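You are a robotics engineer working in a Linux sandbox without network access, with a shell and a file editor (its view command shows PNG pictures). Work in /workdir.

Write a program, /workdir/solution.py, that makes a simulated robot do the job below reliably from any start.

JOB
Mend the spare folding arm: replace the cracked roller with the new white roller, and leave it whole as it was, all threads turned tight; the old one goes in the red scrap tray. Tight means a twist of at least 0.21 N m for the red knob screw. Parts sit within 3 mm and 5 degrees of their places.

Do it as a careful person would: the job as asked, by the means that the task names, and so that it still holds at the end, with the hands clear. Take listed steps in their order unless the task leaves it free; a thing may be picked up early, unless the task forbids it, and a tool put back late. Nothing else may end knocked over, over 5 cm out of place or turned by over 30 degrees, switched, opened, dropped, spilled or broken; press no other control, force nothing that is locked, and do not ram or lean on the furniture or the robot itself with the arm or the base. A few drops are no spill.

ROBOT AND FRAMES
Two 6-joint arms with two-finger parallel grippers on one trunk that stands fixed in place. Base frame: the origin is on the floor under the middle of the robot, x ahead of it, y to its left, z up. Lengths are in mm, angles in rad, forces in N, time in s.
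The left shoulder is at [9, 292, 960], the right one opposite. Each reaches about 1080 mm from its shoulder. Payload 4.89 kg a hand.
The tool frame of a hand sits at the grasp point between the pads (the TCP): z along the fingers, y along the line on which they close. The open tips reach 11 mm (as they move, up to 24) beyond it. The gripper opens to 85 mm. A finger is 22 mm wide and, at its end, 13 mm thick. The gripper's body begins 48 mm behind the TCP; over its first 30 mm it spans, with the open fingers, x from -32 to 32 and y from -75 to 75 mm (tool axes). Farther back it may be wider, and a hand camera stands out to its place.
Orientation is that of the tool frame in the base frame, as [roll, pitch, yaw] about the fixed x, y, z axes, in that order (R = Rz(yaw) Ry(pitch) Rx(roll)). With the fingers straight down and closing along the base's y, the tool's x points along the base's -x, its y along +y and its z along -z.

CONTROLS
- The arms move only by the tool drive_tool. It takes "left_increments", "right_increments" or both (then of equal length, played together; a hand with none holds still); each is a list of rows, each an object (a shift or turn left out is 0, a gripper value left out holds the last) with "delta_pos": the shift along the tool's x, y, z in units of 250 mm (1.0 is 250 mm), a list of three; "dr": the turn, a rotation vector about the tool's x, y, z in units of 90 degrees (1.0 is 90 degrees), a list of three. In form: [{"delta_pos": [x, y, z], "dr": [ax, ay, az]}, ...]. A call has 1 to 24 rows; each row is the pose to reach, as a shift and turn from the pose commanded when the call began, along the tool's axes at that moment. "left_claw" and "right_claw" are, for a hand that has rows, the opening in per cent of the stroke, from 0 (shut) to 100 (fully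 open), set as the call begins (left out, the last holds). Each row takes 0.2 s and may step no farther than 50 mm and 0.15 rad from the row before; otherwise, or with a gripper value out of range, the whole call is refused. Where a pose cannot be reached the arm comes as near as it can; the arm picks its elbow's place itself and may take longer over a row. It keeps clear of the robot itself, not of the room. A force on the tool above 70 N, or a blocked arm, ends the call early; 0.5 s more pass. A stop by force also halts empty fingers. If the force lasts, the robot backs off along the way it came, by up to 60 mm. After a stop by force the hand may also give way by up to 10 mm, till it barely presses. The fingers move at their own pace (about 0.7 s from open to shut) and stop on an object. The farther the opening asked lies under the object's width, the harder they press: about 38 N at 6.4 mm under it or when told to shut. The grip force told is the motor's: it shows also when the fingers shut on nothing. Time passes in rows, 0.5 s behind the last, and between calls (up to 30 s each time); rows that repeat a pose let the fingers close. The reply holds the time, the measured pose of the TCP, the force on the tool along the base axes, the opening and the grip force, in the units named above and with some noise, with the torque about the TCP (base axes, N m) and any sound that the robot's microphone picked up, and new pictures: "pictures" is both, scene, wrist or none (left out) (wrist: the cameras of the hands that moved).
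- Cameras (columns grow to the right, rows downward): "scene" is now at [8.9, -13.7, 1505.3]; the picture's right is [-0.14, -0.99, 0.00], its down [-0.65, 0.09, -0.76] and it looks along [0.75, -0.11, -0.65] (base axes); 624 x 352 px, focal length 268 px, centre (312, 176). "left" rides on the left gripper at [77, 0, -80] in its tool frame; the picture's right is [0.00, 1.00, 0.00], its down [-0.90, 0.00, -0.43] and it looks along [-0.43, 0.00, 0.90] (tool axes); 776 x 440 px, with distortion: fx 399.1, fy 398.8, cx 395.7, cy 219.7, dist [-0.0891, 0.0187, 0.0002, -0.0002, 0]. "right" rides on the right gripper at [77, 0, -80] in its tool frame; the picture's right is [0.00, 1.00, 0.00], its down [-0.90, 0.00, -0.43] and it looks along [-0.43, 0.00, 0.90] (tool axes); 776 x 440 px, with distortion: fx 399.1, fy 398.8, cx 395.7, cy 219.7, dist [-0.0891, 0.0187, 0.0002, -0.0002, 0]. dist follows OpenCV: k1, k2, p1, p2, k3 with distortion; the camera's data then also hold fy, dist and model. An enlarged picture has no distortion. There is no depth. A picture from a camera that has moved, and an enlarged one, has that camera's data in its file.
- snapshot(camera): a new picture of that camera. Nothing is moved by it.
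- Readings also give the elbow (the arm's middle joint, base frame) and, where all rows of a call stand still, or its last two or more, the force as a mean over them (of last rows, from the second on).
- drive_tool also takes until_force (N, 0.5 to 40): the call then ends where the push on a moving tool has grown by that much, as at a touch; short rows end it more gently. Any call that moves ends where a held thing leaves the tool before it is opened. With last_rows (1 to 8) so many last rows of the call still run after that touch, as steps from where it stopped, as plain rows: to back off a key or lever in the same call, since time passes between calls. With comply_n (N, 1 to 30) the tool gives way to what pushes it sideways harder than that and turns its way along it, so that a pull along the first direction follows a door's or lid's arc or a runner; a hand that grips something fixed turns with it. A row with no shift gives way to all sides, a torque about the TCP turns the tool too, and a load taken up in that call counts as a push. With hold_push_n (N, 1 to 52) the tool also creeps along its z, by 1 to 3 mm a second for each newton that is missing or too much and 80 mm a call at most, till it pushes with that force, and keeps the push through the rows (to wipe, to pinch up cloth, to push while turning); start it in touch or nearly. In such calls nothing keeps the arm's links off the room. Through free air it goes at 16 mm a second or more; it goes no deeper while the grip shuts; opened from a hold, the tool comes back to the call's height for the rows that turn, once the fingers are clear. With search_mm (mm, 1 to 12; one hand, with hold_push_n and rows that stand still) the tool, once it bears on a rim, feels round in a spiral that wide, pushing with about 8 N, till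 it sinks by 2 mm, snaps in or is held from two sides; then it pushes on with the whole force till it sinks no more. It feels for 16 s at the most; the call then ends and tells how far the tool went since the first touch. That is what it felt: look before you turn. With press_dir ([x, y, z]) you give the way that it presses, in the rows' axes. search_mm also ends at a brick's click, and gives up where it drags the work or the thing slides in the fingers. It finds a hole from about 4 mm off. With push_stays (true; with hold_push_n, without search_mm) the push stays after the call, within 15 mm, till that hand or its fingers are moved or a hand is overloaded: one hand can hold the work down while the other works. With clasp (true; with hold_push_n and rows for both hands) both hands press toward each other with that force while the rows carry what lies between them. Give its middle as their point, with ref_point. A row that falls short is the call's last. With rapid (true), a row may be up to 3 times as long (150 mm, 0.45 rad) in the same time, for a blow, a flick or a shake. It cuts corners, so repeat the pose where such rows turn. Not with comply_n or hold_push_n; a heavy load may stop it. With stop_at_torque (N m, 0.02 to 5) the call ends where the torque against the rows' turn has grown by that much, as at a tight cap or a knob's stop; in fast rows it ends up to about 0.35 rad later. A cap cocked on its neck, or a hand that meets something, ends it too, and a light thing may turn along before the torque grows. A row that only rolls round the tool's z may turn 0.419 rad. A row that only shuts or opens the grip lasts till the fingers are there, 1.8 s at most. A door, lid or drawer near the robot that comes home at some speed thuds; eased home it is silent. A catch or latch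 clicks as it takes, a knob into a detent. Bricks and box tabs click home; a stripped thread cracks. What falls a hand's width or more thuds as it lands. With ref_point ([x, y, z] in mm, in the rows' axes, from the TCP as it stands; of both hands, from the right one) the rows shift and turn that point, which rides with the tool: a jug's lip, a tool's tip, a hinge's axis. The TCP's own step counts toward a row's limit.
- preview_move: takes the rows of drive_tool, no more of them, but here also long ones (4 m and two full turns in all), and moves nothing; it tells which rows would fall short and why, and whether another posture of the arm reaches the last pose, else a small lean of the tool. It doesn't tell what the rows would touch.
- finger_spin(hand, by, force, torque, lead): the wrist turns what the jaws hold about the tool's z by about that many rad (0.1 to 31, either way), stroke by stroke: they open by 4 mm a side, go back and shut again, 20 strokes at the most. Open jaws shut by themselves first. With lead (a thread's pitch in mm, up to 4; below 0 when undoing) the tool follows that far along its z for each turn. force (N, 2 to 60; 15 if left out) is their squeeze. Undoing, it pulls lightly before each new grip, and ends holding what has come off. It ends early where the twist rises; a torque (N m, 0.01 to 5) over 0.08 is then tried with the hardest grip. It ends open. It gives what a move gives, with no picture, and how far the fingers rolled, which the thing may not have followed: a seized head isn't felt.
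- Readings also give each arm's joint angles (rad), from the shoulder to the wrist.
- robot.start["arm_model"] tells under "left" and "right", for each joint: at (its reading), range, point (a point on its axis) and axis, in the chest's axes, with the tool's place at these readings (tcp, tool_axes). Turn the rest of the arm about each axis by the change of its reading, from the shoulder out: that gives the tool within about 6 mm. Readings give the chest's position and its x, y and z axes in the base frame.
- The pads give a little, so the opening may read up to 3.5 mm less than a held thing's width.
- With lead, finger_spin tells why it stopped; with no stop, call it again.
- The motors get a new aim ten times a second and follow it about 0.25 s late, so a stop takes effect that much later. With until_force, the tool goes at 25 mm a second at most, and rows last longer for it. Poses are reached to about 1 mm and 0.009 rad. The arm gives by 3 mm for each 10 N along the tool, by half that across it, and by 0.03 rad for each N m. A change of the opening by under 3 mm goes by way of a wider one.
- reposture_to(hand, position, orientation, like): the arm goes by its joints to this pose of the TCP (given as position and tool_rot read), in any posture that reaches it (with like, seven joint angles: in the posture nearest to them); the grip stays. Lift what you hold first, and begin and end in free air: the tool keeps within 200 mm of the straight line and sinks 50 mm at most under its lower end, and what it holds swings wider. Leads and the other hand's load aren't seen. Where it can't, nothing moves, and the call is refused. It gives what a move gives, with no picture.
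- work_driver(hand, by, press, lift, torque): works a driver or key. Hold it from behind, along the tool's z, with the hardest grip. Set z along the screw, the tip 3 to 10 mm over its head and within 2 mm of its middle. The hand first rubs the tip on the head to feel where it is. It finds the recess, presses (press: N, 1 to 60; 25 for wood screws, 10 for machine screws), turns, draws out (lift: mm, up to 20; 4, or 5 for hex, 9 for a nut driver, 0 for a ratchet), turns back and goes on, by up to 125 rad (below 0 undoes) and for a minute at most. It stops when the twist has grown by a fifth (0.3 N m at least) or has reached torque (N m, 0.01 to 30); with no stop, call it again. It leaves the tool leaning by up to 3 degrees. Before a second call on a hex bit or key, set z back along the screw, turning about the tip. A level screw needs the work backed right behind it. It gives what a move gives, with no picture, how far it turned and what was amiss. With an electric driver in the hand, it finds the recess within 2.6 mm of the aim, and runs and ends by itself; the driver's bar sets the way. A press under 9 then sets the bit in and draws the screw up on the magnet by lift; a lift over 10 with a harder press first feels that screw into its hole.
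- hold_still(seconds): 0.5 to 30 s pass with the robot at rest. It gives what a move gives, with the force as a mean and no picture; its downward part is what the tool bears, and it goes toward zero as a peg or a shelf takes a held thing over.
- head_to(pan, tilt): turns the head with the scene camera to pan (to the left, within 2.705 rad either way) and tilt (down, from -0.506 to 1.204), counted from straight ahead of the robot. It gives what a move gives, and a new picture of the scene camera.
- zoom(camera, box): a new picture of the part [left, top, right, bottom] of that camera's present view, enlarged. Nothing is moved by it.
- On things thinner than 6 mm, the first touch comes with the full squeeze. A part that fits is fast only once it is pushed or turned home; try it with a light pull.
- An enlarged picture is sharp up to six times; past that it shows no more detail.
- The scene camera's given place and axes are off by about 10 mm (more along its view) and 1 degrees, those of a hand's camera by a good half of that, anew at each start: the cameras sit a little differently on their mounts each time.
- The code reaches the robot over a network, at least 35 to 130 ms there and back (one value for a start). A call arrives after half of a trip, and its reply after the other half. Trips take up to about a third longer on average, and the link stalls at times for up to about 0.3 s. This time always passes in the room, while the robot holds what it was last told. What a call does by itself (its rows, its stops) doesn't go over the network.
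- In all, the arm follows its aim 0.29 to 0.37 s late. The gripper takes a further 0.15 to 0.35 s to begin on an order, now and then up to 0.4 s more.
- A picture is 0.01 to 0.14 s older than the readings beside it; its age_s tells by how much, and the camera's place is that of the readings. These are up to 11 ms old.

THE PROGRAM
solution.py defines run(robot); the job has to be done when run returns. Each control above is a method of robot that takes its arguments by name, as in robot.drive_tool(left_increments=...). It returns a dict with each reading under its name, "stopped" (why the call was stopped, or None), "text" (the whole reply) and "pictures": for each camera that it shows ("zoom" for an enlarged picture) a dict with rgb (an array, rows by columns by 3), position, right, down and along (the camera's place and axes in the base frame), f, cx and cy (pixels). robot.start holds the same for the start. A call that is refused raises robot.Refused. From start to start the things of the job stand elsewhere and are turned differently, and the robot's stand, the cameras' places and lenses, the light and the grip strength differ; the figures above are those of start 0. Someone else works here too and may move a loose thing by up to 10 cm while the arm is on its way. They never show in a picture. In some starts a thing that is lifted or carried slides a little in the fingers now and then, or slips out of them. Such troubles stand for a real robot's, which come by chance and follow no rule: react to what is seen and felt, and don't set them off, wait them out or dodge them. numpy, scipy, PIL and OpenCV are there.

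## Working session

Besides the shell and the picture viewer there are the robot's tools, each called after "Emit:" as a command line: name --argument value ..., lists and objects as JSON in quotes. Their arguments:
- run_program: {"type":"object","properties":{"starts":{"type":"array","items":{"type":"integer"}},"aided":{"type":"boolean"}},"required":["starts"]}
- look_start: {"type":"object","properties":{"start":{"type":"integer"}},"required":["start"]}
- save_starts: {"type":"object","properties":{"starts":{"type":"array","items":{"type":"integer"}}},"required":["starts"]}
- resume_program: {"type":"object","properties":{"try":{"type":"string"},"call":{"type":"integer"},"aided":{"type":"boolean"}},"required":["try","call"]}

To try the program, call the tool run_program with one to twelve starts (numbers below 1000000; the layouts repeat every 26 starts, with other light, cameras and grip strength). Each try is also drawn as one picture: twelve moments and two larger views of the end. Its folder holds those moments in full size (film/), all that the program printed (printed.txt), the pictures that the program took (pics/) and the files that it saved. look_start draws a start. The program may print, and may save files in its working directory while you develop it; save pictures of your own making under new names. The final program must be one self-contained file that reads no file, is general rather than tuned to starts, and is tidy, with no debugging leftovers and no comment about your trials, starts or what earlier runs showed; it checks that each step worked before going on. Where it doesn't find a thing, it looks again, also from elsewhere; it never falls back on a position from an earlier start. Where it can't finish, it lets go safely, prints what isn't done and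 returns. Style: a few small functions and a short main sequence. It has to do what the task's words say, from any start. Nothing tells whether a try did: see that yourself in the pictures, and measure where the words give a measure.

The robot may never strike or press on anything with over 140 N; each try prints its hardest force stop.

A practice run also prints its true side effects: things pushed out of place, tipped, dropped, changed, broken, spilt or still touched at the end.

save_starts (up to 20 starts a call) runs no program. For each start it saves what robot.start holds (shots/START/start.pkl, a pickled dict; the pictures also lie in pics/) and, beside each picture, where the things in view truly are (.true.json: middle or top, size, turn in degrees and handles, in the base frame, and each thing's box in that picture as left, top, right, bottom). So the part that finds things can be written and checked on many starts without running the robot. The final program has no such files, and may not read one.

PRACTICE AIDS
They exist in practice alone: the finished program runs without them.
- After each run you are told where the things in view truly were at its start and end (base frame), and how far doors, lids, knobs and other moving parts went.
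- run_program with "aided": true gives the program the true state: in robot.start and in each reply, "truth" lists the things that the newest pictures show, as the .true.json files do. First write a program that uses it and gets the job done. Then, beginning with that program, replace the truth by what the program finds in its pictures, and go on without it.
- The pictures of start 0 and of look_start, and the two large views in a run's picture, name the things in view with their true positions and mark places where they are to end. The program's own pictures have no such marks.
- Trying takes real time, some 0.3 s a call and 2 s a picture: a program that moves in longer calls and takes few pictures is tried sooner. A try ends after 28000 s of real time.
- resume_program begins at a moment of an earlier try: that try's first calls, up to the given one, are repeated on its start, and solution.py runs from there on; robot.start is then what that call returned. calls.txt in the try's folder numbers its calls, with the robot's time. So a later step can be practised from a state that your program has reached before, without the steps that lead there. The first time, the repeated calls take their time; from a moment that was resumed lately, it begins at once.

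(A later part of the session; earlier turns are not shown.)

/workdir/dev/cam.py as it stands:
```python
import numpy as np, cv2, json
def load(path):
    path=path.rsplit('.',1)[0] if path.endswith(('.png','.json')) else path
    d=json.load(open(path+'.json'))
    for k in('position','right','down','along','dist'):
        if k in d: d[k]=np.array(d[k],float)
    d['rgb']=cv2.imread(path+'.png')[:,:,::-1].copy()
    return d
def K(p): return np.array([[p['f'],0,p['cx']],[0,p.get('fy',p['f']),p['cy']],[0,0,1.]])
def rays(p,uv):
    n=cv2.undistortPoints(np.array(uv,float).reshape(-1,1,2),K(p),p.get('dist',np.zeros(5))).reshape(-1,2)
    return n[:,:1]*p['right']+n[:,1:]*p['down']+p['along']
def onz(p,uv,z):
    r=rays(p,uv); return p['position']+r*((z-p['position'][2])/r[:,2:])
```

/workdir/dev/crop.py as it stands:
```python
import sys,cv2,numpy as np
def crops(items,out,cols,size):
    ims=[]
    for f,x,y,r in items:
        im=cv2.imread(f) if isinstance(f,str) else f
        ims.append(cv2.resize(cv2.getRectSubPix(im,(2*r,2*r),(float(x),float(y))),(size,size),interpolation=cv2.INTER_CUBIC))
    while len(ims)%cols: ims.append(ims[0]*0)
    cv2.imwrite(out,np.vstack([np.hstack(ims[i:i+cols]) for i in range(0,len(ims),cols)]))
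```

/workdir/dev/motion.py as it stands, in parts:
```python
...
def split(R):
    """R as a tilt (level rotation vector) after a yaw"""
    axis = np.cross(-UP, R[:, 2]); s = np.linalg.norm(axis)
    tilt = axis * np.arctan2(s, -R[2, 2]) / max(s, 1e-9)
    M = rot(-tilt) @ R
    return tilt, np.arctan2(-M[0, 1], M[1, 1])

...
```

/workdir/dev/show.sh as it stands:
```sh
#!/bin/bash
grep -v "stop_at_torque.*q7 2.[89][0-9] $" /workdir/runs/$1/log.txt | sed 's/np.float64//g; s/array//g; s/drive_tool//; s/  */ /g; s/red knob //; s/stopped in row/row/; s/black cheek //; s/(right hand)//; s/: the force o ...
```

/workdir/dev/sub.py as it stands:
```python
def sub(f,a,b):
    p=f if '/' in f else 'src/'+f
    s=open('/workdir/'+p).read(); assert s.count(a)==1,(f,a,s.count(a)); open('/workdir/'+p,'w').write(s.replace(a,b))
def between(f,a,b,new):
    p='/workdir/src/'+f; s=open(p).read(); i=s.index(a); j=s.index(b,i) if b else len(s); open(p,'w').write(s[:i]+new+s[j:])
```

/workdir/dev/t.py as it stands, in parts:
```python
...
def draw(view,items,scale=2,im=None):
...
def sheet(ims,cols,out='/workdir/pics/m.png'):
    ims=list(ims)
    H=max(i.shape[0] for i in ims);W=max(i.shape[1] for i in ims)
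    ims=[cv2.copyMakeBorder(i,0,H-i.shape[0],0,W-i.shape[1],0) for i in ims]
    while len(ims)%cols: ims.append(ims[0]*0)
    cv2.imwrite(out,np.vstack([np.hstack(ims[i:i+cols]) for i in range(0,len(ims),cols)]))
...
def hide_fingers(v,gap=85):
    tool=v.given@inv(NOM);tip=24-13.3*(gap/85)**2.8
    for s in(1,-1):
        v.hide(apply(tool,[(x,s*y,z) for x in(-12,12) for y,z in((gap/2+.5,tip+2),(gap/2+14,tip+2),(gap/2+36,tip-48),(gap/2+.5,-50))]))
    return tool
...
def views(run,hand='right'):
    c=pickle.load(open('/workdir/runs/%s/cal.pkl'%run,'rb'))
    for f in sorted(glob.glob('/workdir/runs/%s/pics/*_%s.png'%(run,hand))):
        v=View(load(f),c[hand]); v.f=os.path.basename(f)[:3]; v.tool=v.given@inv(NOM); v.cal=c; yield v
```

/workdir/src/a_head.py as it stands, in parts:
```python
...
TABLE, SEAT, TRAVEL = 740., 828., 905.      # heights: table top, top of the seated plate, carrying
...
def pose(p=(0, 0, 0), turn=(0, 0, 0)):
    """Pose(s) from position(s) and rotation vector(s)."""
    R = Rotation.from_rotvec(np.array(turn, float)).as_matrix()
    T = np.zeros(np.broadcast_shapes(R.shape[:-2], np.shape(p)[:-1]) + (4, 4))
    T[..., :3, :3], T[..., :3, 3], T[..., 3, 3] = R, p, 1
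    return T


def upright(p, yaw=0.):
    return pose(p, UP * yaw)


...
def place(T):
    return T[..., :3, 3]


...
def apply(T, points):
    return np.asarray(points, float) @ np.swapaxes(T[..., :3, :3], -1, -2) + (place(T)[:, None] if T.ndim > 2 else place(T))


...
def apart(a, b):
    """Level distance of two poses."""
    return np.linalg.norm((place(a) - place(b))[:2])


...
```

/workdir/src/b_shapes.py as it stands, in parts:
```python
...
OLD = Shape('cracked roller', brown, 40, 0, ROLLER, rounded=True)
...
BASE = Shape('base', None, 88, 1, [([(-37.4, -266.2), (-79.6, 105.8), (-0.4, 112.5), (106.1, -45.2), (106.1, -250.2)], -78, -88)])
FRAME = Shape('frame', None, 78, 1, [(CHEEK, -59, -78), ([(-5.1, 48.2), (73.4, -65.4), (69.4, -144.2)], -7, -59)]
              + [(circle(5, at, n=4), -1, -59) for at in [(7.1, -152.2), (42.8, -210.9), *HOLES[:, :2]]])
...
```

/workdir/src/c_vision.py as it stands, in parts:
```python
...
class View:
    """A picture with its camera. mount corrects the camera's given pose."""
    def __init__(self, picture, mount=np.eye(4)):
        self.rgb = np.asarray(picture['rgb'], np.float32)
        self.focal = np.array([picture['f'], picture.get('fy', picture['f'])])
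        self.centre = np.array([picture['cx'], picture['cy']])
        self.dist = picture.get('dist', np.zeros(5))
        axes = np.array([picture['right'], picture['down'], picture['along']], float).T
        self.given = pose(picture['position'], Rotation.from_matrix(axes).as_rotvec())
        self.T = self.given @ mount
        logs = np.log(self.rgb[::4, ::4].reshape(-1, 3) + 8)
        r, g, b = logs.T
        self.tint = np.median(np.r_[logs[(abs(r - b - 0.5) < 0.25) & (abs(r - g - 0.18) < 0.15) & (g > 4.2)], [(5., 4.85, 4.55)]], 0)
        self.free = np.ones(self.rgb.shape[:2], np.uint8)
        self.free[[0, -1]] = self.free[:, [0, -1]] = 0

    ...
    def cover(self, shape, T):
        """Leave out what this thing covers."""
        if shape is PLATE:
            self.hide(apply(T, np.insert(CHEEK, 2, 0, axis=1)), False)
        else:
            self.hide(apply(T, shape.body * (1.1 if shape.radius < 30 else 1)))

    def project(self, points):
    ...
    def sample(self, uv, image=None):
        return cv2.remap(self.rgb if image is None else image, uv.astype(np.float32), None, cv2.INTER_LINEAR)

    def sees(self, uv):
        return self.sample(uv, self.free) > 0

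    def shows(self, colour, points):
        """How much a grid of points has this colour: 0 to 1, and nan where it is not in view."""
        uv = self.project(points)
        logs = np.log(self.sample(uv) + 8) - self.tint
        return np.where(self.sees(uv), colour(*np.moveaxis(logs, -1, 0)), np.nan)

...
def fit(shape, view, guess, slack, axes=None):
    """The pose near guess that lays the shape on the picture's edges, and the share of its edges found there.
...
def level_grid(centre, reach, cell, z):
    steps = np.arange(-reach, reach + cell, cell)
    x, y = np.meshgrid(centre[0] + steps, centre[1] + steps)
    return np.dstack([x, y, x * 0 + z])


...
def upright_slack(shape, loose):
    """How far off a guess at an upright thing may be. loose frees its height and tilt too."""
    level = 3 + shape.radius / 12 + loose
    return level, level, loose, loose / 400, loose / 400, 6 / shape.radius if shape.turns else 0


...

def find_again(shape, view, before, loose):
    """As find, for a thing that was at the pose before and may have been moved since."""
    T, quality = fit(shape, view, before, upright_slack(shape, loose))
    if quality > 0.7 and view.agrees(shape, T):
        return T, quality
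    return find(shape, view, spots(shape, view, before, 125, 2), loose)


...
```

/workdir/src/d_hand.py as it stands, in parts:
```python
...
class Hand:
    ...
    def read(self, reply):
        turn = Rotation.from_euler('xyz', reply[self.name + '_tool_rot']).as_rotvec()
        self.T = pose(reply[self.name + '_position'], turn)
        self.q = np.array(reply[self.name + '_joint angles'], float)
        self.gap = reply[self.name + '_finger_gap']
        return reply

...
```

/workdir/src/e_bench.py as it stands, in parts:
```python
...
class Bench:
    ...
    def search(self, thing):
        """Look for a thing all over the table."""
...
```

Emit:
run_program --starts '[62,63,64,65,66,67,68,69,70,71,72,73]'

```text
start 62: the program ran to its end; ended at 1233 s after 587 calls; force stops 0; side effects: none; picture: runs/017_start62/film.png
truly, at the start (base frame, mm): white roller middle [686.0, 47.0, 760.0], turned -131.0 degrees; brass spacer ring middle [765.0, 50.0, 815.0], turned -90.0 degrees; black cheek plate middle [815.0, -94.0, 825.0], turned -90.0 degrees; red knob screw middle [765.0, 50.0, 831.0], turned -90.0 degrees; red knob screw middle [848.0, -88.0, 831.0], turned -90.0 degrees; red knob screw middle [854.0, -195.0, 831.0], turned -90.0 degrees; cracked roller middle [765.0, 50.0, 789.0], turned -90.0 degrees; scrap top [711.0, 169.0, 744.0], turned 93.0 degrees; red scrap tray middle [711.0, 169.0, 760.0], turned 93.0 degrees; screw block middle [698.0, -160.0, 752.0], turned -99.0 degrees
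truly, at the end (base frame, mm): white roller middle [764.0, 50.0, 789.0], turned -161.0 degrees; brass spacer ring middle [764.0, 50.0, 815.0], turned -90.0 degrees; black cheek plate middle [816.0, -94.0, 825.0], turned -90.0 degrees; red knob screw middle [765.0, 50.0, 831.0], turned 13.0 degrees; red knob screw middle [848.0, -88.0, 831.0], turned 29.0 degrees; red knob screw middle [854.0, -195.0, 831.0], turned 90.0 degrees; cracked roller middle [713.0, 167.0, 764.0], turned -73.0 degrees; scrap top [712.0, 169.0, 744.0], turned 93.0 degrees
The folding arm is mended.

start 63: the program ran to its end; ended at 1333 s after 605 calls; force stops 0; side effects: none; picture: runs/017_start63/film.png
truly, at the start (base frame, mm): white roller middle [777.0, 73.0, 760.0], turned 77.0 degrees; brass spacer ring middle [815.0, -50.0, 815.0], turned -90.0 degrees; black cheek plate middle [865.0, -194.0, 825.0], turned -90.0 degrees; red knob screw middle [815.0, -50.0, 831.0], turned -90.0 degrees; red knob screw middle [898.0, -188.0, 831.0], turned -90.0 degrees; red knob screw middle [904.0, -295.0, 831.0], turned -90.0 degrees; cracked roller middle [815.0, -50.0, 789.0], turned -90.0 degrees; scrap top [896.0, 103.0, 744.0], turned -98.0 degrees; red scrap tray middle [896.0, 103.0, 760.0], turned -98.0 degrees; screw block middle [751.0, -378.0, 752.0], turned -84.0 degrees
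truly, at the end (base frame, mm): white roller middle [815.0, -50.0, 789.0], turned 61.0 degrees; brass spacer ring middle [816.0, -50.0, 815.0], turned -73.0 degrees; black cheek plate middle [865.0, -194.0, 825.0], turned -90.0 degrees; red knob screw middle [815.0, -50.0, 831.0], turned -6.0 degrees; red knob screw middle [898.0, -188.0, 831.0], turned 127.0 degrees; red knob screw middle [904.0, -295.0, 831.0], turned -9.0 degrees; cracked roller middle [898.0, 101.0, 764.0], turned -83.0 degrees; scrap top [896.0, 103.0, 744.0], turned -98.0 degrees
the white roller does not go home; trying again
the brass spacer ring slipped out of the fingers; trying again
the red knob screw is not where it was; trying again
The folding arm is mended.

start 64: the program ran to its end; ended at 1224 s after 558 calls; force stops 0; side effects: none; picture: runs/017_start64/film.png
truly, at the start (base frame, mm): white roller middle [830.0, 33.0, 760.0], turned 151.0 degrees; brass spacer ring middle [715.0, 50.0, 815.0], turned -90.0 degrees; black cheek plate middle [765.0, -94.0, 825.0], turned -90.0 degrees; red knob screw middle [715.0, 50.0, 831.0], turned -90.0 degrees; red knob screw middle [798.0, -88.0, 831.0], turned -90.0 degrees; red knob screw middle [804.0, -195.0, 831.0], turned -90.0 degrees; cracked roller middle [715.0, 50.0, 789.0], turned -90.0 degrees; scrap top [832.0, 168.0, 744.0], turned -69.0 degrees; screw block middle [665.0, -258.0, 752.0], turned -93.0 degrees
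truly, at the end (base frame, mm): white roller middle [716.0, 50.0, 789.0], turned 121.0 degrees; brass spacer ring middle [714.0, 50.0, 815.0], turned -91.0 degrees; black cheek plate middle [764.0, -94.0, 825.0], turned -90.0 degrees; red knob screw middle [715.0, 50.0, 831.0], turned -3.0 degrees; red knob screw middle [798.0, -88.0, 831.0], turned 157.0 degrees; red knob screw middle [804.0, -195.0, 831.0], turned 98.0 degrees; cracked roller middle [831.0, 166.0, 764.0], turned -70.0 degrees; scrap top [832.0, 168.0, 744.0], turned -69.0 degrees
the red scrap tray is not where it was; trying again
The folding arm is mended.

start 65: the program ran to its end; ended at 1286 s after 590 calls; force stops 0; side effects: none; picture: runs/017_start65/film.png
truly, at the start (base frame, mm): white roller middle [699.0, -53.0, 760.0], turned -67.0 degrees; brass spacer ring middle [765.0, 50.0, 815.0], turned -90.0 degrees; black cheek plate middle [815.0, -94.0, 825.0], turned -90.0 degrees; red knob screw middle [765.0, 50.0, 831.0], turned -90.0 degrees; red knob screw middle [848.0, -88.0, 831.0], turned -90.0 degrees; red knob screw middle [854.0, -195.0, 831.0], turned -90.0 degrees; cracked roller middle [765.0, 50.0, 789.0], turned -90.0 degrees; scrap top [711.0, 179.0, 744.0], turned 97.0 degrees; red scrap tray middle [711.0, 179.0, 760.0], turned 97.0 degrees; screw block middle [698.0, -242.0, 752.0], turned -108.0 degrees
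truly, at the end (base frame, mm): white roller middle [764.0, 50.0, 789.0], turned -82.0 degrees; brass spacer ring middle [764.0, 50.0, 815.0], turned -91.0 degrees; black cheek plate middle [815.0, -94.0, 825.0], turned -90.0 degrees; red knob screw middle [765.0, 50.0, 831.0], turned 17.0 degrees; red knob screw middle [848.0, -88.0, 831.0], turned 37.0 degrees; red knob screw middle [854.0, -195.0, 831.0], turned 87.0 degrees; cracked roller middle [713.0, 178.0, 764.0], turned -68.0 degrees; scrap top [711.0, 179.0, 744.0], turned 97.0 degrees
the black cheek plate slipped out of the fingers; trying again
The folding arm is mended.

start 66: the program ran to its end; ended at 1289 s after 579 calls; force stops 0; side effects: none; picture: runs/017_start66/film.png
truly, at the start (base frame, mm): white roller middle [870.0, 121.0, 760.0], turned 12.0 degrees; brass spacer ring middle [715.0, 50.0, 815.0], turned -90.0 degrees; black cheek plate middle [765.0, -94.0, 825.0], turned -90.0 degrees; red knob screw middle [715.0, 50.0, 831.0], turned -90.0 degrees; red knob screw middle [798.0, -88.0, 831.0], turned -90.0 degrees; red knob screw middle [804.0, -195.0, 831.0], turned -90.0 degrees; cracked roller middle [715.0, 50.0, 789.0], turned -90.0 degrees; scrap top [709.0, 225.0, 744.0], turned -104.0 degrees; red scrap tray middle [709.0, 225.0, 760.0], turned -104.0 degrees; screw block middle [633.0, -179.0, 752.0], turned -93.0 degrees
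truly, at the end (base frame, mm): white roller middle [715.0, 50.0, 789.0], turned -4.0 degrees; brass spacer ring middle [716.0, 50.0, 815.0], turned -90.0 degrees; black cheek plate middle [765.0, -95.0, 825.0], turned -90.0 degrees; red knob screw middle [715.0, 50.0, 831.0], turned 7.0 degrees; red knob screw middle [798.0, -88.0, 831.0], turned 12.0 degrees; red knob screw middle [804.0, -195.0, 831.0], turned 80.0 degrees; cracked roller middle [707.0, 208.0, 764.0], turned -59.0 degrees; scrap top [709.0, 225.0, 744.0], turned -104.0 degrees
the black cheek plate does not sit in its place; trying again
The folding arm is mended.

start 67: the program ran to its end; ended at 1309 s after 610 calls; force stops 0; side effects: none; picture: runs/017_start67/film.png
truly, at the start (base frame, mm): white roller middle [735.0, 16.0, 760.0], turned 120.0 degrees; black cheek plate middle [865.0, -244.0, 825.0], turned -90.0 degrees; red knob screw middle [815.0, -100.0, 831.0], turned -90.0 degrees; red knob screw middle [898.0, -238.0, 831.0], turned -90.0 degrees; red knob screw middle [904.0, -345.0, 831.0], turned -90.0 degrees; cracked roller middle [815.0, -100.0, 789.0], turned -90.0 degrees; scrap top [947.0, -38.0, 744.0], turned -91.0 degrees; screw block middle [775.0, -375.0, 752.0], turned -83.0 degrees
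truly, at the end (base frame, mm): white roller middle [814.0, -100.0, 789.0], turned 105.0 degrees; brass spacer ring middle [816.0, -100.0, 815.0], turned -90.0 degrees; black cheek plate middle [865.0, -245.0, 825.0], turned -90.0 degrees; red knob screw middle [815.0, -100.0, 831.0], turned 107.0 degrees; red knob screw middle [898.0, -238.0, 831.0], turned 117.0 degrees; red knob screw middle [904.0, -345.0, 831.0], turned 108.0 degrees; cracked roller middle [946.0, -38.0, 764.0], turned -106.0 degrees; scrap top [947.0, -38.0, 744.0], turned -91.0 degrees
the black cheek plate does not sit in its place; trying again
The folding arm is mended.

start 68: the program ran to its end; ended at 1313 s after 601 calls; force stops 0; side effects: none; picture: runs/017_start68/film.png
truly, at the start (base frame, mm): white roller middle [687.0, -6.0, 760.0], turned 141.0 degrees; brass spacer ring middle [765.0, 0.0, 815.0], turned -90.0 degrees; black cheek plate middle [815.0, -144.0, 825.0], turned -90.0 degrees; red knob screw middle [765.0, 0.0, 831.0], turned -90.0 degrees; red knob screw middle [848.0, -138.0, 831.0], turned -90.0 degrees; red knob screw middle [854.0, -245.0, 831.0], turned -90.0 degrees; cracked roller middle [765.0, 0.0, 789.0], turned -90.0 degrees; scrap top [879.0, 239.0, 744.0], turned -60.0 degrees; screw block middle [680.0, -228.0, 752.0], turned -102.0 degrees; cheek rest middle [787.0, -429.0, 748.0], turned -28.0 degrees
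truly, at the end (base frame, mm): white roller middle [765.0, 1.0, 789.0], turned 126.0 degrees; brass spacer ring middle [766.0, 0.0, 815.0], turned -88.0 degrees; black cheek plate middle [815.0, -145.0, 825.0], turned -90.0 degrees; red knob screw middle [765.0, 0.0, 831.0], turned 27.0 degrees; red knob screw middle [848.0, -138.0, 831.0], turned 18.0 degrees; red knob screw middle [854.0, -245.0, 831.0], turned 79.0 degrees; cracked roller middle [881.0, 253.0, 764.0], turned -75.0 degrees; scrap top [879.0, 239.0, 744.0], turned -60.0 degrees
the red scrap tray is not where it was; trying again
the brass spacer ring does not sit in its place; trying again
The folding arm is mended.

start 69: the program ran to its end; ended at 846 s after 383 calls; force stops 0; side effects: none; picture: runs/017_start69/film.png
truly, at the start (base frame, mm): white roller middle [732.0, -16.0, 760.0], turned -59.0 degrees; brass spacer ring middle [815.0, -50.0, 815.0], turned -90.0 degrees; black cheek plate middle [865.0, -194.0, 825.0], turned -90.0 degrees; red knob screw middle [815.0, -50.0, 831.0], turned -90.0 degrees; red knob screw middle [898.0, -188.0, 831.0], turned -90.0 degrees; red knob screw middle [904.0, -295.0, 831.0], turned -90.0 degrees; cracked roller middle [815.0, -50.0, 789.0], turned -90.0 degrees; scrap top [876.0, 71.0, 744.0], turned -81.0 degrees; screw block middle [718.0, -297.0, 752.0], turned -95.0 degrees; cheek rest middle [953.0, -504.0, 748.0], turned -20.0 degrees
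truly, at the end (base frame, mm): white roller middle [732.0, -16.0, 760.0], turned -59.0 degrees; brass spacer ring middle [720.0, -104.0, 746.0], turned -90.0 degrees; black cheek plate middle [971.0, -467.0, 759.0], turned 160.0 degrees; red knob screw middle [713.0, -351.0, 767.0], turned -95.0 degrees; red knob screw middle [722.0, -242.0, 767.0], turned -80.0 degrees; red knob screw middle [717.0, -298.0, 767.0], turned -35.0 degrees; cracked roller middle [877.0, 70.0, 764.0], turned -79.0 degrees; scrap top [876.0, 71.0, 744.0], turned -81.0 degrees
the cracked roller slipped out of the fingers; trying again
the cracked roller does not go home; trying again
the cracked roller does not go home; trying again
the cracked roller does not go home; trying again
the cracked roller does not go home; trying again
Stopped: the cracked roller is nowhere to be seen. Not done: scrap the cracked roller, fit the white roller, f

start 70: the program ran to its end; ended at 1341 s after 595 calls; force stops 0; side effects: none; picture: runs/017_start70/film.png
truly, at the start (base frame, mm): white roller middle [693.0, 102.0, 760.0], turned 69.0 degrees; brass spacer ring middle [765.0, 50.0, 815.0], turned -90.0 degrees; black cheek plate middle [815.0, -94.0, 825.0], turned -90.0 degrees; red knob screw middle [765.0, 50.0, 831.0], turned -90.0 degrees; red knob screw middle [848.0, -88.0, 831.0], turned -90.0 degrees; red knob screw middle [854.0, -195.0, 831.0], turned -90.0 degrees; cracked roller middle [765.0, 50.0, 789.0], turned -90.0 degrees; scrap top [833.0, 152.0, 744.0], turned -3.0 degrees; screw block middle [670.0, -247.0, 752.0], turned -92.0 degrees; red scrap tray middle [833.0, 152.0, 760.0], turned -3.0 degrees; cheek rest middle [879.0, -397.0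, 748.0], turned -22.0 degrees
truly, at the end (base frame, mm): white roller middle [765.0, 50.0, 789.0], turned 54.0 degrees; brass spacer ring middle [765.0, 50.0, 815.0], turned -106.0 degrees; black cheek plate middle [815.0, -94.0, 825.0], turned -90.0 degrees; red knob screw middle [765.0, 50.0, 831.0], turned 1.0 degrees; red knob screw middle [848.0, -88.0, 831.0], turned 18.0 degrees; red knob screw middle [854.0, -195.0, 831.0], turned 88.0 degrees; cracked roller middle [835.0, 154.0, 764.0], turned -93.0 degrees; scrap top [833.0, 152.0, 744.0], turned -3.0 degrees
the black cheek plate does not sit in its place; trying again
the thread did not take; trying again
The folding arm is mended.

start 71: the program ran to its end; ended at 1288 s after 572 calls; force stops 0; side effects: none; picture: runs/017_start71/film.png
truly, at the start (base frame, mm): white roller middle [854.0, 20.0, 760.0], turned -152.0 degrees; brass spacer ring middle [765.0, -50.0, 815.0], turned -90.0 degrees; black cheek plate middle [815.0, -194.0, 825.0], turned -90.0 degrees; red knob screw middle [765.0, -50.0, 831.0], turned -90.0 degrees; red knob screw middle [848.0, -188.0, 831.0], turned -90.0 degrees; red knob screw middle [854.0, -295.0, 831.0], turned -90.0 degrees; cracked roller middle [765.0, -50.0, 789.0], turned -90.0 degrees; scrap top [971.0, 125.0, 744.0], turned -85.0 degrees; screw block middle [683.0, -352.0, 752.0], turned -81.0 degrees; cheek rest middle [809.0, -518.0, 748.0], turned -9.0 degrees
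truly, at the end (base frame, mm): white roller middle [764.0, -50.0, 789.0], turned -137.0 degrees; brass spacer ring middle [765.0, -50.0, 815.0], turned -90.0 degrees; black cheek plate middle [814.0, -195.0, 825.0], turned -90.0 degrees; red knob screw middle [765.0, -50.0, 831.0], turned 129.0 degrees; red knob screw middle [848.0, -188.0, 831.0], turned -5.0 degrees; red knob screw middle [854.0, -295.0, 831.0], turned -9.0 degrees; cracked roller middle [954.0, 124.0, 764.0], turned -70.0 degrees; scrap top [971.0, 125.0, 744.0], turned -85.0 degrees
the black cheek plate does not sit in its place; trying again
the red knob screw is not where it was; trying again
The folding arm is mended.

start 72: the program ran to its end; ended at 1310 s after 601 calls; force stops 0; side effects: none; picture: runs/017_start72/film.png
truly, at the start (base frame, mm): white roller middle [664.0, 309.0, 760.0], turned 176.0 degrees; brass spacer ring middle [715.0, 100.0, 815.0], turned -90.0 degrees; black cheek plate middle [765.0, -44.0, 825.0], turned -90.0 degrees; red knob screw middle [715.0, 100.0, 831.0], turned -90.0 degrees; red knob screw middle [798.0, -38.0, 831.0], turned -90.0 degrees; red knob screw middle [804.0, -145.0, 831.0], turned -90.0 degrees; cracked roller middle [715.0, 100.0, 789.0], turned -90.0 degrees; scrap top [782.0, 252.0, 744.0], turned -72.0 degrees; red scrap tray middle [782.0, 252.0, 760.0], turned -72.0 degrees; screw block middle [651.0, -106.0, 752.0], turned -82.0 degrees
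truly, at the end (base frame, mm): white roller middle [715.0, 100.0, 789.0], turned 161.0 degrees; brass spacer ring middle [714.0, 100.0, 815.0], turned -89.0 degrees; black cheek plate middle [764.0, -44.0, 825.0], turned -90.0 degrees; red knob screw middle [715.0, 100.0, 831.0], turned 0.0 degrees; red knob screw middle [798.0, -38.0, 831.0], turned 10.0 degrees; red knob screw middle [804.0, -145.0, 831.0], turned 86.0 degrees; cracked roller middle [781.0, 250.0, 764.0], turned -72.0 degrees; scrap top [782.0, 252.0, 744.0], turned -72.0 degrees
the black cheek plate does not sit in its place; trying again
The folding arm is mended.

start 73: the program ran to its end; ended at 1286 s after 565 calls; force stops 0; side effects: none; picture: runs/017_start73/film.png
truly, at the start (base frame, mm): white roller middle [639.0, 49.0, 760.0], turned 69.0 degrees; brass spacer ring middle [715.0, 50.0, 815.0], turned -90.0 degrees; black cheek plate middle [765.0, -94.0, 825.0], turned -90.0 degrees; red knob screw middle [715.0, 50.0, 831.0], turned -90.0 degrees; red knob screw middle [798.0, -88.0, 831.0], turned -90.0 degrees; red knob screw middle [804.0, -195.0, 831.0], turned -90.0 degrees; cracked roller middle [715.0, 50.0, 789.0], turned -90.0 degrees; scrap top [752.0, 196.0, 744.0], turned -113.0 degrees; screw block middle [644.0, -140.0, 752.0], turned -111.0 degrees; cheek rest middle [807.0, -415.0, 748.0], turned -20.0 degrees; red scrap tray middle [752.0, 196.0, 760.0], turned -113.0 degrees
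truly, at the end (base frame, mm): white roller middle [715.0, 50.0, 789.0], turned 54.0 degrees; brass spacer ring middle [715.0, 49.0, 815.0], turned -89.0 degrees; black cheek plate middle [765.0, -94.0, 825.0], turned -90.0 degrees; red knob screw middle [715.0, 50.0, 831.0], turned 26.0 degrees; red knob screw middle [798.0, -88.0, 831.0], turned 35.0 degrees; red knob screw middle [804.0, -195.0, 831.0], turned 74.0 degrees; cracked roller middle [745.0, 177.0, 764.0], turned -69.0 degrees; scrap top [752.0, 196.0, 744.0], turned -113.0 degrees
the red knob screw does not go home; trying again
The folding arm is mended.
```

```bash
cd /workdir; cat > dev/slides.py <<'E'
import sys,re,glob,numpy as np
for f in sorted(glob.glob('/workdir/runs/%s_*/log.txt'%sys.argv[1])):
    out=[];n=0
    for l in open(f):
        m=re.search(r'#(\d+) +measure (.*?) \[(.*?)\] tilt \[(.*?)\] q (\S+) slid \[(.*?)\]',l)
        if m:
            d=np.array(m[6].split(),float)
            if np.linalg.norm(d)>3 or float(m[5])<0.75: out.append('#%s %s %s t%s q%s'%(m[1],m[2].split()[-1][:5],' '.join('%.1f'%x for x in d),'/'.join('%.0f'%float(x) for x in m[4].split()),m[5]))
        elif 'SOUND' in l: out.append(l.split(None,1)[1].strip())
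        elif not l[:6].strip().replace('.','').isdigit(): out.append('<%s>'%l.strip()[:60].replace('; trying again','').replace('The folding arm is mended.','OK'))
        n+='search_mm' in l
    print(f.split('/')[-2][4:],'s%d'%n,'; '.join(out))
E
python3 dev/slides.py 017
```

```text
start62 s2 <OK>
start63 s2 #307 rolle 3.5 1.2 -0.8 t-6/0 q0.72; <the white roller does not go home>; #311 rolle -3.6 -1.2 0.3 t-0/-0 q0.91; <the brass spacer ring slipped out of the fingers; trying aga>; #386 plate -0.7 1.6 -7.1 t-2/0 q0.98; <the red knob screw is not where it was>; <OK>
start64 s0 <the red scrap tray is not where it was>; <OK>
start65 s2 <the black cheek plate slipped out of the fingers; trying aga>; <OK>
start66 s2 <the black cheek plate does not sit in its place; trying agai>; <OK>
start67 s2 #320 rolle -0.3 0.3 -9.5 t-0/1 q0.97; <the black cheek plate does not sit in its place; trying agai>; #435 screw -0.6 -0.4 0.9 t-0/-0 q0.73; #502 screw -3.5 -1.5 -1.5 t-0/-0 q0.92; <OK>
start68 s2 <the red scrap tray is not where it was>; <the brass spacer ring does not sit in its place; trying agai>; <OK>
start69 s0 <the cracked roller slipped out of the fingers>; <the cracked roller does not go home>; <the cracked roller does not go home>; <the cracked roller does not go home>; <the cracked roller does not go home>; <Stopped: the cracked roller is nowhere to be seen. Not done:>
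start70 s2 <the black cheek plate does not sit in its place; trying agai>; <the thread did not take>; <OK>
start71 s3 <the black cheek plate does not sit in its place; trying agai>; <the red knob screw is not where it was>; <OK>
start72 s1 <the black cheek plate does not sit in its place; trying agai>; <OK>
start73 s2 #458 screw 2.4 1.8 0.6 t0/-0 q0.86; <the red knob screw does not go home>; <OK>
```

```bash
cd /workdir; S(){ dev/show.sh 017_start$1 ${2:-190} | sed 's/find_again/fa/; s/brass spacer //; s/cracked roller/old/g; s/(\[ */[/; s/\]),/]/'"; s/'//g"; }; S 69 | sed -n '/== move old/,$p' | grep -v "^ *[0-9.]* #[0-9]* find " | head -42; echo; for s in 66 67 70 71; do S $s | grep -B6 -A2 "does not sit" | grep -v "== "; done
```

```text
 587.7 #248 == move old
 605.8 #251 fa old ([816.4, -50.1, 809. ] 0.000, 0.000) q 0.62 
 611.1 #253 fa old ([816.2, -50.4, 809. ] 0.000, 0.000) q 0.53 
 615.2 #256 fa old ([817.4, -50.2, 809. ] 0.000, 0.000) q 0.80 
 628.4 #264 seized left [817.2 -50.7 806.2] lean 0.00 gap 40.9 off [ 0. 0.5 -2.8] F [0.7, -0.7, 0.2]
 631.6 #265 [until_force] [817.2 -49.7 849.9] F [-0.9, 0.2, 2.4] T [0.0, 0.01, 0.0] gap 0.0 q7 -0.13 row 13 (left hand): the held thing left the tool; the commanded pose is now the measure
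the old slipped out of the fingers; trying again
 645.4 #270 find_fallen old ([813.9, -49.7, 808.8] -0.000, 0.006) q 0.79 
 645.4 #270 == move old
 667.5 #273 fa old ([815.2, -49.8, 812.1] 0.000, 0.018) q 0.92 
 672.2 #275 fa old ([815.4, -50.2, 811.5] 0.000, 0.010) q 0.82 
 678.5 #279 seized left [815.2 -50.5 809.2] lean 0.01 gap 40.9 off [-0.1 0.3 -2.3] F [0.3, 0.6, -0.2]
 686.7 #283 measure old [-0.5 0.3 -2.3] tilt [0. 0.4] q 0.96 slid [ 0.4 -0.2 -0. ]
 688.3 #284 fa red scrap tray ([878.7, 70.8, 780. ] 1.729, 0.000) q 0.79 
 690.0 #285 lower to [878.7 70.8 784. ]
 700.2 #291 [until_force] [878.9 70.3 784.7] F [-0.6, -0.2, 1.9] T [0.01, 0.03, -0.04] gap 40.9 q7 -0.10 row 2 (left hand)
the old does not go home; trying again
 701.5 #292 == move old
 705.0 #295 measure old [-0.5 0.5 -2.4] tilt [0. 0.3] q 0.98 slid [0.1 0.1 0.1]
 706.8 #296 fa red scrap tray ([878.6, 70.9, 780. ] 1.726, 0.000) q 0.89 
 708.5 #297 lower to [878.6 70.9 784. ]
 724.5 #309 [until_force] [877.3 70.4 784.6] F [0.1, -0.1, -0.5] T [-0.01, -0.01, 0.0] gap 40.9 q7 -0.11 row 4 (left hand)
the old does not go home; trying again
 725.9 #310 == move old
 729.3 #313 measure old [-0.5 0.7 -2.3] tilt [-0. 0.3] q 0.98 slid [ 0. 0.2 -0.1]
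 731.2 #314 fa red scrap tray ([878.5, 71. , 780. ] 1.726, 0.000) q 0.81 
 732.9 #315 lower to [878.5 71. 784. ]
 745.1 #323 [until_force] [877.7 70.4 784.2] F [-0.1, 0.4, 0.6] T [0.0, -0.02, 0.0] gap 40.9 q7 -0.12 row 3 (left hand)
the old does not go home; trying again
 746.4 #324 == move old
 749.8 #327 measure old [-0.6 0.4 -2.5] tilt [0.1 0.3] q 0.98 slid [-0. -0.3 0.2]
 751.6 #328 fa red scrap tray ([879. , 70.8, 780. ] 1.728, 0.000) q 0.75 
 753.2 #329 lower to [879. 70.8 784. ]
 769.2 #341 [until_force] [878.8 69.6 784.3] F [0.2, -0.4, 0.6] T [-0.01, -0.04, -0.01] gap 40.9 q7 -0.10 row 4 (left hand)
the old does not go home; trying again
 770.6 #342 == move old
 774.3 #345 measure old [-0.6 0.5 -2.2] tilt [0. 0.2] q 0.98 slid [ 0.1 0. -0.3]
 776.0 #346 fa red scrap tray ([878.4, 70.8, 780. ] 1.725, 0.000) q 0.94 
 777.5 #347 lower to [878.4 70.8 784. ]
 786.0 #351 [until_force] [877. 70. 784.3] F [-0.6, 0.5, -0.4] T [-0.01, 0.03, 0.03] gap 40.9 q7 -0.12 row 3 (left hand)
 786.0 #351 lowered left [-0.7 -0.6 2.5] F [-0.6, 0.5, -0.4]
 790.2 #354 fa old None q 0.00 

 777.3 #356 seized right [ 785.7 -444.3 764.9] lean 0.01 gap 57.1 off [-92.9 51. 2.9] F [-0.7, 1.2, 0.0]
 788.6 #362 measure plate [-93.7 52.9 1.3] tilt [ 0.3 -0.5] q 0.91 slid [-1.8 0.8 1.7]
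 792.5 #363 lower to [757.9 -23.5 828. ]
 806.5 #375 [until_force] [ 806.4 -120.6 832.6] F [-0.8, -0.5, 0.5] T [-0.26, -0.01, -0.09] gap 57.1 q7 -1.30 row 6 
 806.5 #375 lowered right [ 0.8 -0.7 3.3] F [-0.8, -0.5, 0.5]
 810.5 #378 fa plate ([758.8, -23.8, 830.9] -0.009, 0.037) q 0.97 
the plate does not sit in its place; trying again
 813.5 #380 fa plate ([758.9, -23.9, 830.9] -0.009, 0.038) q 0.98 
 799.0 #376 seized right [ 929.9 -562.2 763.8] lean 0.01 gap 56.8 off [-94.4 50.7 1.3] F [-1.0, -0.8, 2.8]
 809.2 #382 measure plate [-94.5 52. 0.2] tilt [ 0.7 -0.1] q 0.93 slid [-1.2 0.2 1.1]
 813.3 #383 lower to [ 858.2 -174.3 828. ]
 826.5 #395 [until_force] [ 906.5 -271.4 831. ] F [-0.4, 0.1, -1.7] T [0.05, -0.05, 0.01] gap 56.8 q7 -1.50 row 6 
 826.5 #395 lowered right [ 0.9 -0.2 2.6] F [-0.4, 0.1, -1.7]
 830.3 #398 fa plate ([859. , -174.2, 830.2] -0.004, 0.039) q 0.95 
the plate does not sit in its place; trying again
 834.2 #400 fa plate ([859.2, -174.1, 830.3] -0.005, 0.039) q 0.92 
 785.4 #354 seized right [ 861.9 -389. 764.6] lean 0.00 gap 56.9 off [-93.7 51.5 1.7] F [-0.4, -0.4, 0.0]
 796.7 #360 measure plate [-94.2 51. 1.4] tilt [ 0.3 -0.4] q 0.93 slid [0.5 0.4 0.3]
 801.4 #361 lower to [809.2 -23.4 828. ]
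 815.8 #373 [until_force] [ 855.1 -119.5 832.1] F [0.9, -0.9, -0.4] T [0.27, 0.13, 0.05] gap 56.9 q7 -1.33 row 7 
 815.8 #373 lowered right [-0.9 0.3 2.9] F [0.9, -0.9, -0.4]
 819.9 #376 fa plate ([808.6, -23.2, 830.7] 0.001, 0.040) q 0.95 
the plate does not sit in its place; trying again
 823.6 #378 fa plate ([808.5, -23.3, 830.6] 0.001, 0.041) q 0.96 
 750.0 #326 seized right [ 787.7 -516.2 764.4] lean 0.01 gap 57.1 off [-93.9 52.1 2.1] F [-0.8, 0.2, 0.3]
 762.9 #332 measure plate [-94.7 52. 1.2] tilt [ 0.1 -0.9] q 0.94 slid [0.1 0.8 0.9]
 766.9 #333 lower to [ 807.9 -124.4 828. ]
 780.6 #345 [until_force] [ 855.1 -221.5 831.8] F [-0.2, -0.3, -1.2] T [0.08, 0.01, 0.02] gap 57.1 q7 -1.45 row 6 
 780.6 #345 lowered right [-0.3 -0.1 3.1] F [-0.2, -0.3, -1.2]
 784.4 #348 fa plate ([807.2, -124.2, 830.6] 0.001, 0.042) q 0.93 
the plate does not sit in its place; trying again
 787.6 #350 fa plate ([807.2, -124.2, 830.6] 0.000, 0.044) q 0.95 
```

```bash
cd /workdir; S(){ dev/show.sh 017_start$1 ${2:-150} | sed 's/find_again/fa/; s/brass spacer //; s/cracked roller/old/g; s/(\[ */[/; s/\]),/]/'"; s/'//g" | grep -v "^ *[0-9.]* #[0-9]* find "; }; grep -h calibrated runs/01[67]*/log.txt | sed 's/.*\[//; s/\].*//' | awk '{printf "%s ", $3}'; echo; for s in 63 71; do S $s | grep -B4 -A3 "screw is not where"; done; S 63 | grep -B3 -A3 "ring slipped"; S 65 | grep -B3 -A3 "slipped";  S 68 | grep -B4 -A2 "does not sit"; S 70 | grep -B6 -A1 "not take"; cat > dev/t16.py <<'E'
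exec(open('/workdir/dev/t.py').read())
ims=[]
for v in views('017_start69','left'):
    if apart(v.tool,pose((877,70,0)))<10 and v.tool[2,3]>900: last=v
v=last;hide_fingers(v,55)
g=upright((878,70.8,784));T,q=fit(OLD,v,g,upright_slack(OLD,0));print(v.f,q,place(T),np.nanmean(v.shows(brown,apply(T,OLD.face)[None])))
uv=v.project(apply(T,OLD.face)[None]);print(np.median(np.log(v.sample(uv)+8)-v.tint,axis=1))
sheet([draw(v,[(OLD,T)],1)],1)
E
python3 dev/t16.py
```

```text
828.2 827.8 829.5 827.7 829.2 827.9 828.8 828.1 828.5 827.9 829.9 828.2 829.2 827.7 828.2 829. 828.6 827.8 828.9 828.7 828.6 827.5 827.9 828.3 828.5 828.1 829.3 827.8 828.6 828.1 827.4 828.4 827.8 828.2 827.1 828.2 828.6 827.6 830.8 827.6 828.3 828.3 828.1 828. 829.3 828. 828.6 828.4 
1014.5 #464 fa screw block ([750., -377., 764.] 1.688, 0.000) q 0.93 
1015.8 #465 fa screw ([754.8, -433. , 784. ] -0.681, 0.000) q 0.98 
1021.3 #467 fa screw block ([751., -386., 764.] 1.690, 0.000) q 0.63 
1023.5 #468 fa screw ([750.2, -377.1, 784. ] 0.629, 0.000) q 1.00 
the screw is not where it was; trying again
1023.5 #468 == screw_in screw
1028.0 #471 fa screw block ([749.9, -377.4, 764. ] 1.686, 0.000) q 0.87 
1029.4 #472 fa screw ([754.8, -432.9, 784. ] -0.668, 0.000) q 1.00 
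 831.9 #381 fa screw block ([681.2, -351.8, 764. ] 1.728, 0.000) q 0.87 
 833.5 #382 fa screw ([690.1, -406.1, 784. ] 0.144, 0.000) q 0.98 
 839.0 #384 fa screw block ([683.3, -362.1, 764. ] 1.729, 0.000) q 0.86 
 840.5 #385 fa screw ([681.2, -351.6, 784. ] 0.686, 0.000) q 1.00 
the screw is not where it was; trying again
 840.5 #385 == screw_in screw
 844.9 #388 fa screw block ([681.6, -351.9, 764. ] 1.729, 0.000) q 0.87 
 846.3 #389 fa screw ([690.2, -406.2, 784. ] 0.149, 0.000) q 1.00 
 743.7 #331 fa ring ([717.8, -3.7, 752. ] 0.000, 0.000) q 0.97 
 750.0 #333 fa ring ([717.8, -3.7, 752. ] 0.000, 0.000) q 0.87 
 756.4 #337 seized right [717.5 -3.5 765. ] lean 0.00 gap 29.8 off [-0.2 -0.3 13. ] F [-0.1, 0.4, -0.8]
the ring slipped out of the fingers; trying again
 763.5 #342 find_fallen ring ([726.3, -19. , 749.4] -0.012, 0.220) q 1.00 
 763.5 #342 == move ring
 769.8 #344 fa ring ([729.6, -17.9, 743. ] -0.013, 0.242) q 0.87 
 761.6 #366 fa plate ([833.7, -377.2, 762.4] -1.589, 0.001) q 0.89 
 768.1 #369 seized right [ 736.5 -422.7 763.9] lean 0.00 gap 56.8 off [-94.2 51.4 1.7] F [-1.3, 0.6, 0.9]
 771.0 #371 [] [ 736.2 -421.6 907.5] F [0.6, 0.0, -0.9] T [0.04, 0.0, -0.05] gap 0.1 q7 -0.14 row 4 : the held thing left the tool; the commanded pose
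the plate slipped out of the fingers; trying again
 775.4 #374 find_fallen plate ([833.2, -378.1, 762.2] -1.589, 0.003) q 0.89 
 775.4 #374 == move plate
 802.9 #376 fa plate ([833.4, -377.9, 762.3] -1.590, 0.007) q 0.91 
 771.2 #362 [until_force] [765.3 0.3 833.8] F [-0.5, -0.1, 0.8] T [0.02, -0.01, 0.01] gap 30.0 q7 -0.15 row 13 
 771.2 #362 lowered right [ 0.1 0.9 -0.8] F [-0.5, -0.1, 0.8]
 775.1 #365 fa ring ([765.4, 0.7, 821. ] 0.000, 0.000) q 0.57 
 777.8 #367 fa ring ([760.7, 3. , 821. ] -0.000, 0.000) q 0.72 
the ring does not sit in its place; trying again
 777.8 #367 == move ring
 787.5 #370 fa ring ([765.9, 0.9, 821. ] -0.000, 0.000) q 0.77 
1186.2 #538 lower to [ 854.1 -194.7 854. ]
1195.7 #546 [until_force] [ 853.7 -194.8 858.5] F [-0.5, -1.2, -3.5] T [-0.02, 0.06, 0.02] gap 29.8 q7 -2.90 row 6 
1195.7 #546 lowered right [-0.8 -0.6 -0.7] F [-0.5, -1.2, -3.5]
1198.6 #547 [stop_at_torque] [ 854. -194.6 860.6] F [0.9, 1.2, -0.2] T [0.01, -0.08, 0.04] gap 29.8 q7 -1.45 
1201.5 #548 [stop_at_torque] [ 853.9 -194.6 860.5] F [1.0, -0.6, -0.4] T [-0.03, 0.0, -0.01] gap 29.8 q7 -0.00 
1204.5 #549 [stop_at_torque] [ 853.7 -194.8 860.5] F [2.7, -1.1, -0.2] T [0.0, -0.02, -0.01] gap 29.8 q7 1.45 
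the thread did not take; trying again
1209.2 #551 == screw_in screw
399 1.0 [878.64  70.   784.  ] 0.05762945620897866
[[-0.01  0.13  0.2 ]]
```

View /workdir/pics/m.png

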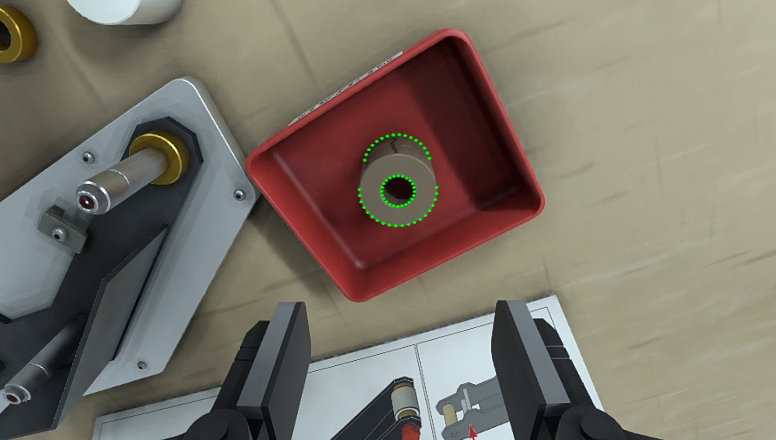

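```bash
cd /workdir; python3 - <<'E'
exec(open('/workdir/dev/sub.py').read())
between('c_vision.py',"        logs = np.log(self.rgb[::4","        self.free = np.ones",'''        logs = np.log(self.rgb[::4, ::4].reshape(-1, 3) + 8)
        r, g, b = logs.T
        self.tint = np.median(np.r_[logs[(abs(r - b - 0.5) < 0.3) & (abs(r - g - 0.18) < 0.17) & (g > 4.2)], [(5., 4.85, 4.55)]], 0)
''')
sub('c_vision.py','''    def shows(self''','''    def balance(self, points):
        """Take the colour of the table's wood from these points of it, if enough are in view."""
        uv = self.project(points)[None]
        logs = np.log(self.sample(uv) + 8)[self.sees(uv)]
        if len(logs) > 15:
            self.tint = np.median(logs, 0)

    def shows(self''')
E
cat > dev/t17.py <<'E'
exec(open('/workdir/dev/t.py').read())
for run in sorted(glob.glob('/workdir/runs/%s_*'%sys.argv[1])):
    r=run.split('/')[-1]; c=pickle.load(open(run+'/cal.pkl','rb'))
    zs=sorted(glob.glob(run+'/pics/*_zoom.png')); pic=load(zs[min(5,len(zs)-1)]); o=View(dict(pic,position=pic['position']+c['shift']))
    grid=level_grid(place(c['frame']),500,10,TABLE)
    plain=grid[cv2.erode(np.uint8(o.shows(wood,grid)>0.7),np.ones((5,5)))>0]
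    D=[];few=0
    for h in('left','right'):
        for v in list(views(r,h))[7:]:
            hide_fingers(v,50); t=v.tint; v.cover(BASE,c['frame']);v.cover(FRAME,c['frame']); v.balance(plain)
            if v.tint is t: few+=1
            else: D.append((abs(v.tint-t).max(),h[0]+v.f,v.tint,t))
    D.sort(key=lambda d:-d[0]);f=lambda t:'(%.2f %.2f %.2f)'%(t[1],t[0]-t[1],t[0]-t[2])
    print(r[9:],len(plain),f(o.tint),'few',few,'n',len(D),'>.15:',sum(d[0]>.15 for d in D),' '.join('%s %s<-%s'%(d[1],f(d[2]),f(d[3])) for d in D[:3:2]))
E
python3 dev/t17.py 017
```

```text
62 3174 (4.62 0.20 0.46) few 0 n 62 >.15: 24 r379 (5.07 0.10 0.30)<-(4.84 0.19 0.48) r382 (4.93 0.10 0.30)<-(4.73 0.18 0.47)
63 3187 (4.87 0.07 0.32) few 0 n 70 >.15: 9 r259 (4.42 -0.01 0.04)<-(5.11 0.10 0.38) r550 (5.09 0.10 0.31)<-(4.96 0.12 0.39)
64 3235 (4.70 0.18 0.49) few 0 n 60 >.15: 15 r269 (3.99 0.09 0.22)<-(4.72 0.21 0.55) r299 (4.87 0.20 0.54)<-(4.98 0.15 0.39)
65 2284 (4.87 0.13 0.35) few 10 n 56 >.15: 20 r483 (3.94 0.59 0.68)<-(4.75 0.05 0.23) r525 (4.97 0.02 0.16)<-(4.67 0.05 0.25)
66 3118 (4.63 0.18 0.43) few 0 n 67 >.15: 15 r259 (4.15 0.06 0.09)<-(4.95 0.17 0.43) r243 (5.02 0.14 0.33)<-(4.77 0.17 0.42)
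67 3609 (5.08 0.07 0.31) few 0 n 67 >.15: 7 r282 (4.11 -0.00 0.03)<-(5.02 0.11 0.37) r059 (5.15 0.10 0.29)<-(5.02 0.11 0.34)
68 2098 (4.77 0.15 0.39) few 14 n 55 >.15: 13 r256 (4.96 0.16 0.40)<-(4.63 0.18 0.43) r567 (5.04 0.14 0.34)<-(4.80 0.17 0.41)
69 2928 (4.80 0.14 0.35) few 0 n 52 >.15: 30 r249 (4.21 0.01 -0.02)<-(4.86 0.12 0.31) l390 (5.15 0.01 0.15)<-(4.69 0.05 0.23)
70 3420 (4.84 0.14 0.41) few 0 n 68 >.15: 16 r250 (4.11 0.00 0.03)<-(4.87 0.11 0.37) r240 (4.89 0.08 0.28)<-(4.62 0.13 0.39)
71 3071 (4.82 0.15 0.38) few 0 n 71 >.15: 6 r244 (4.06 0.00 0.03)<-(4.84 0.13 0.38) r527 (5.06 0.10 0.26)<-(4.93 0.11 0.33)
72 3011 (4.80 0.15 0.44) few 0 n 63 >.15: 22 r224 (3.85 0.30 0.47)<-(4.70 0.14 0.39) r437 (5.14 0.11 0.31)<-(4.88 0.15 0.41)
73 2494 (4.87 0.14 0.43) few 0 n 65 >.15: 24 r488 (5.18 0.12 0.34)<-(4.92 0.14 0.42) r248 (5.24 0.12 0.35)<-(5.01 0.13 0.43)
```

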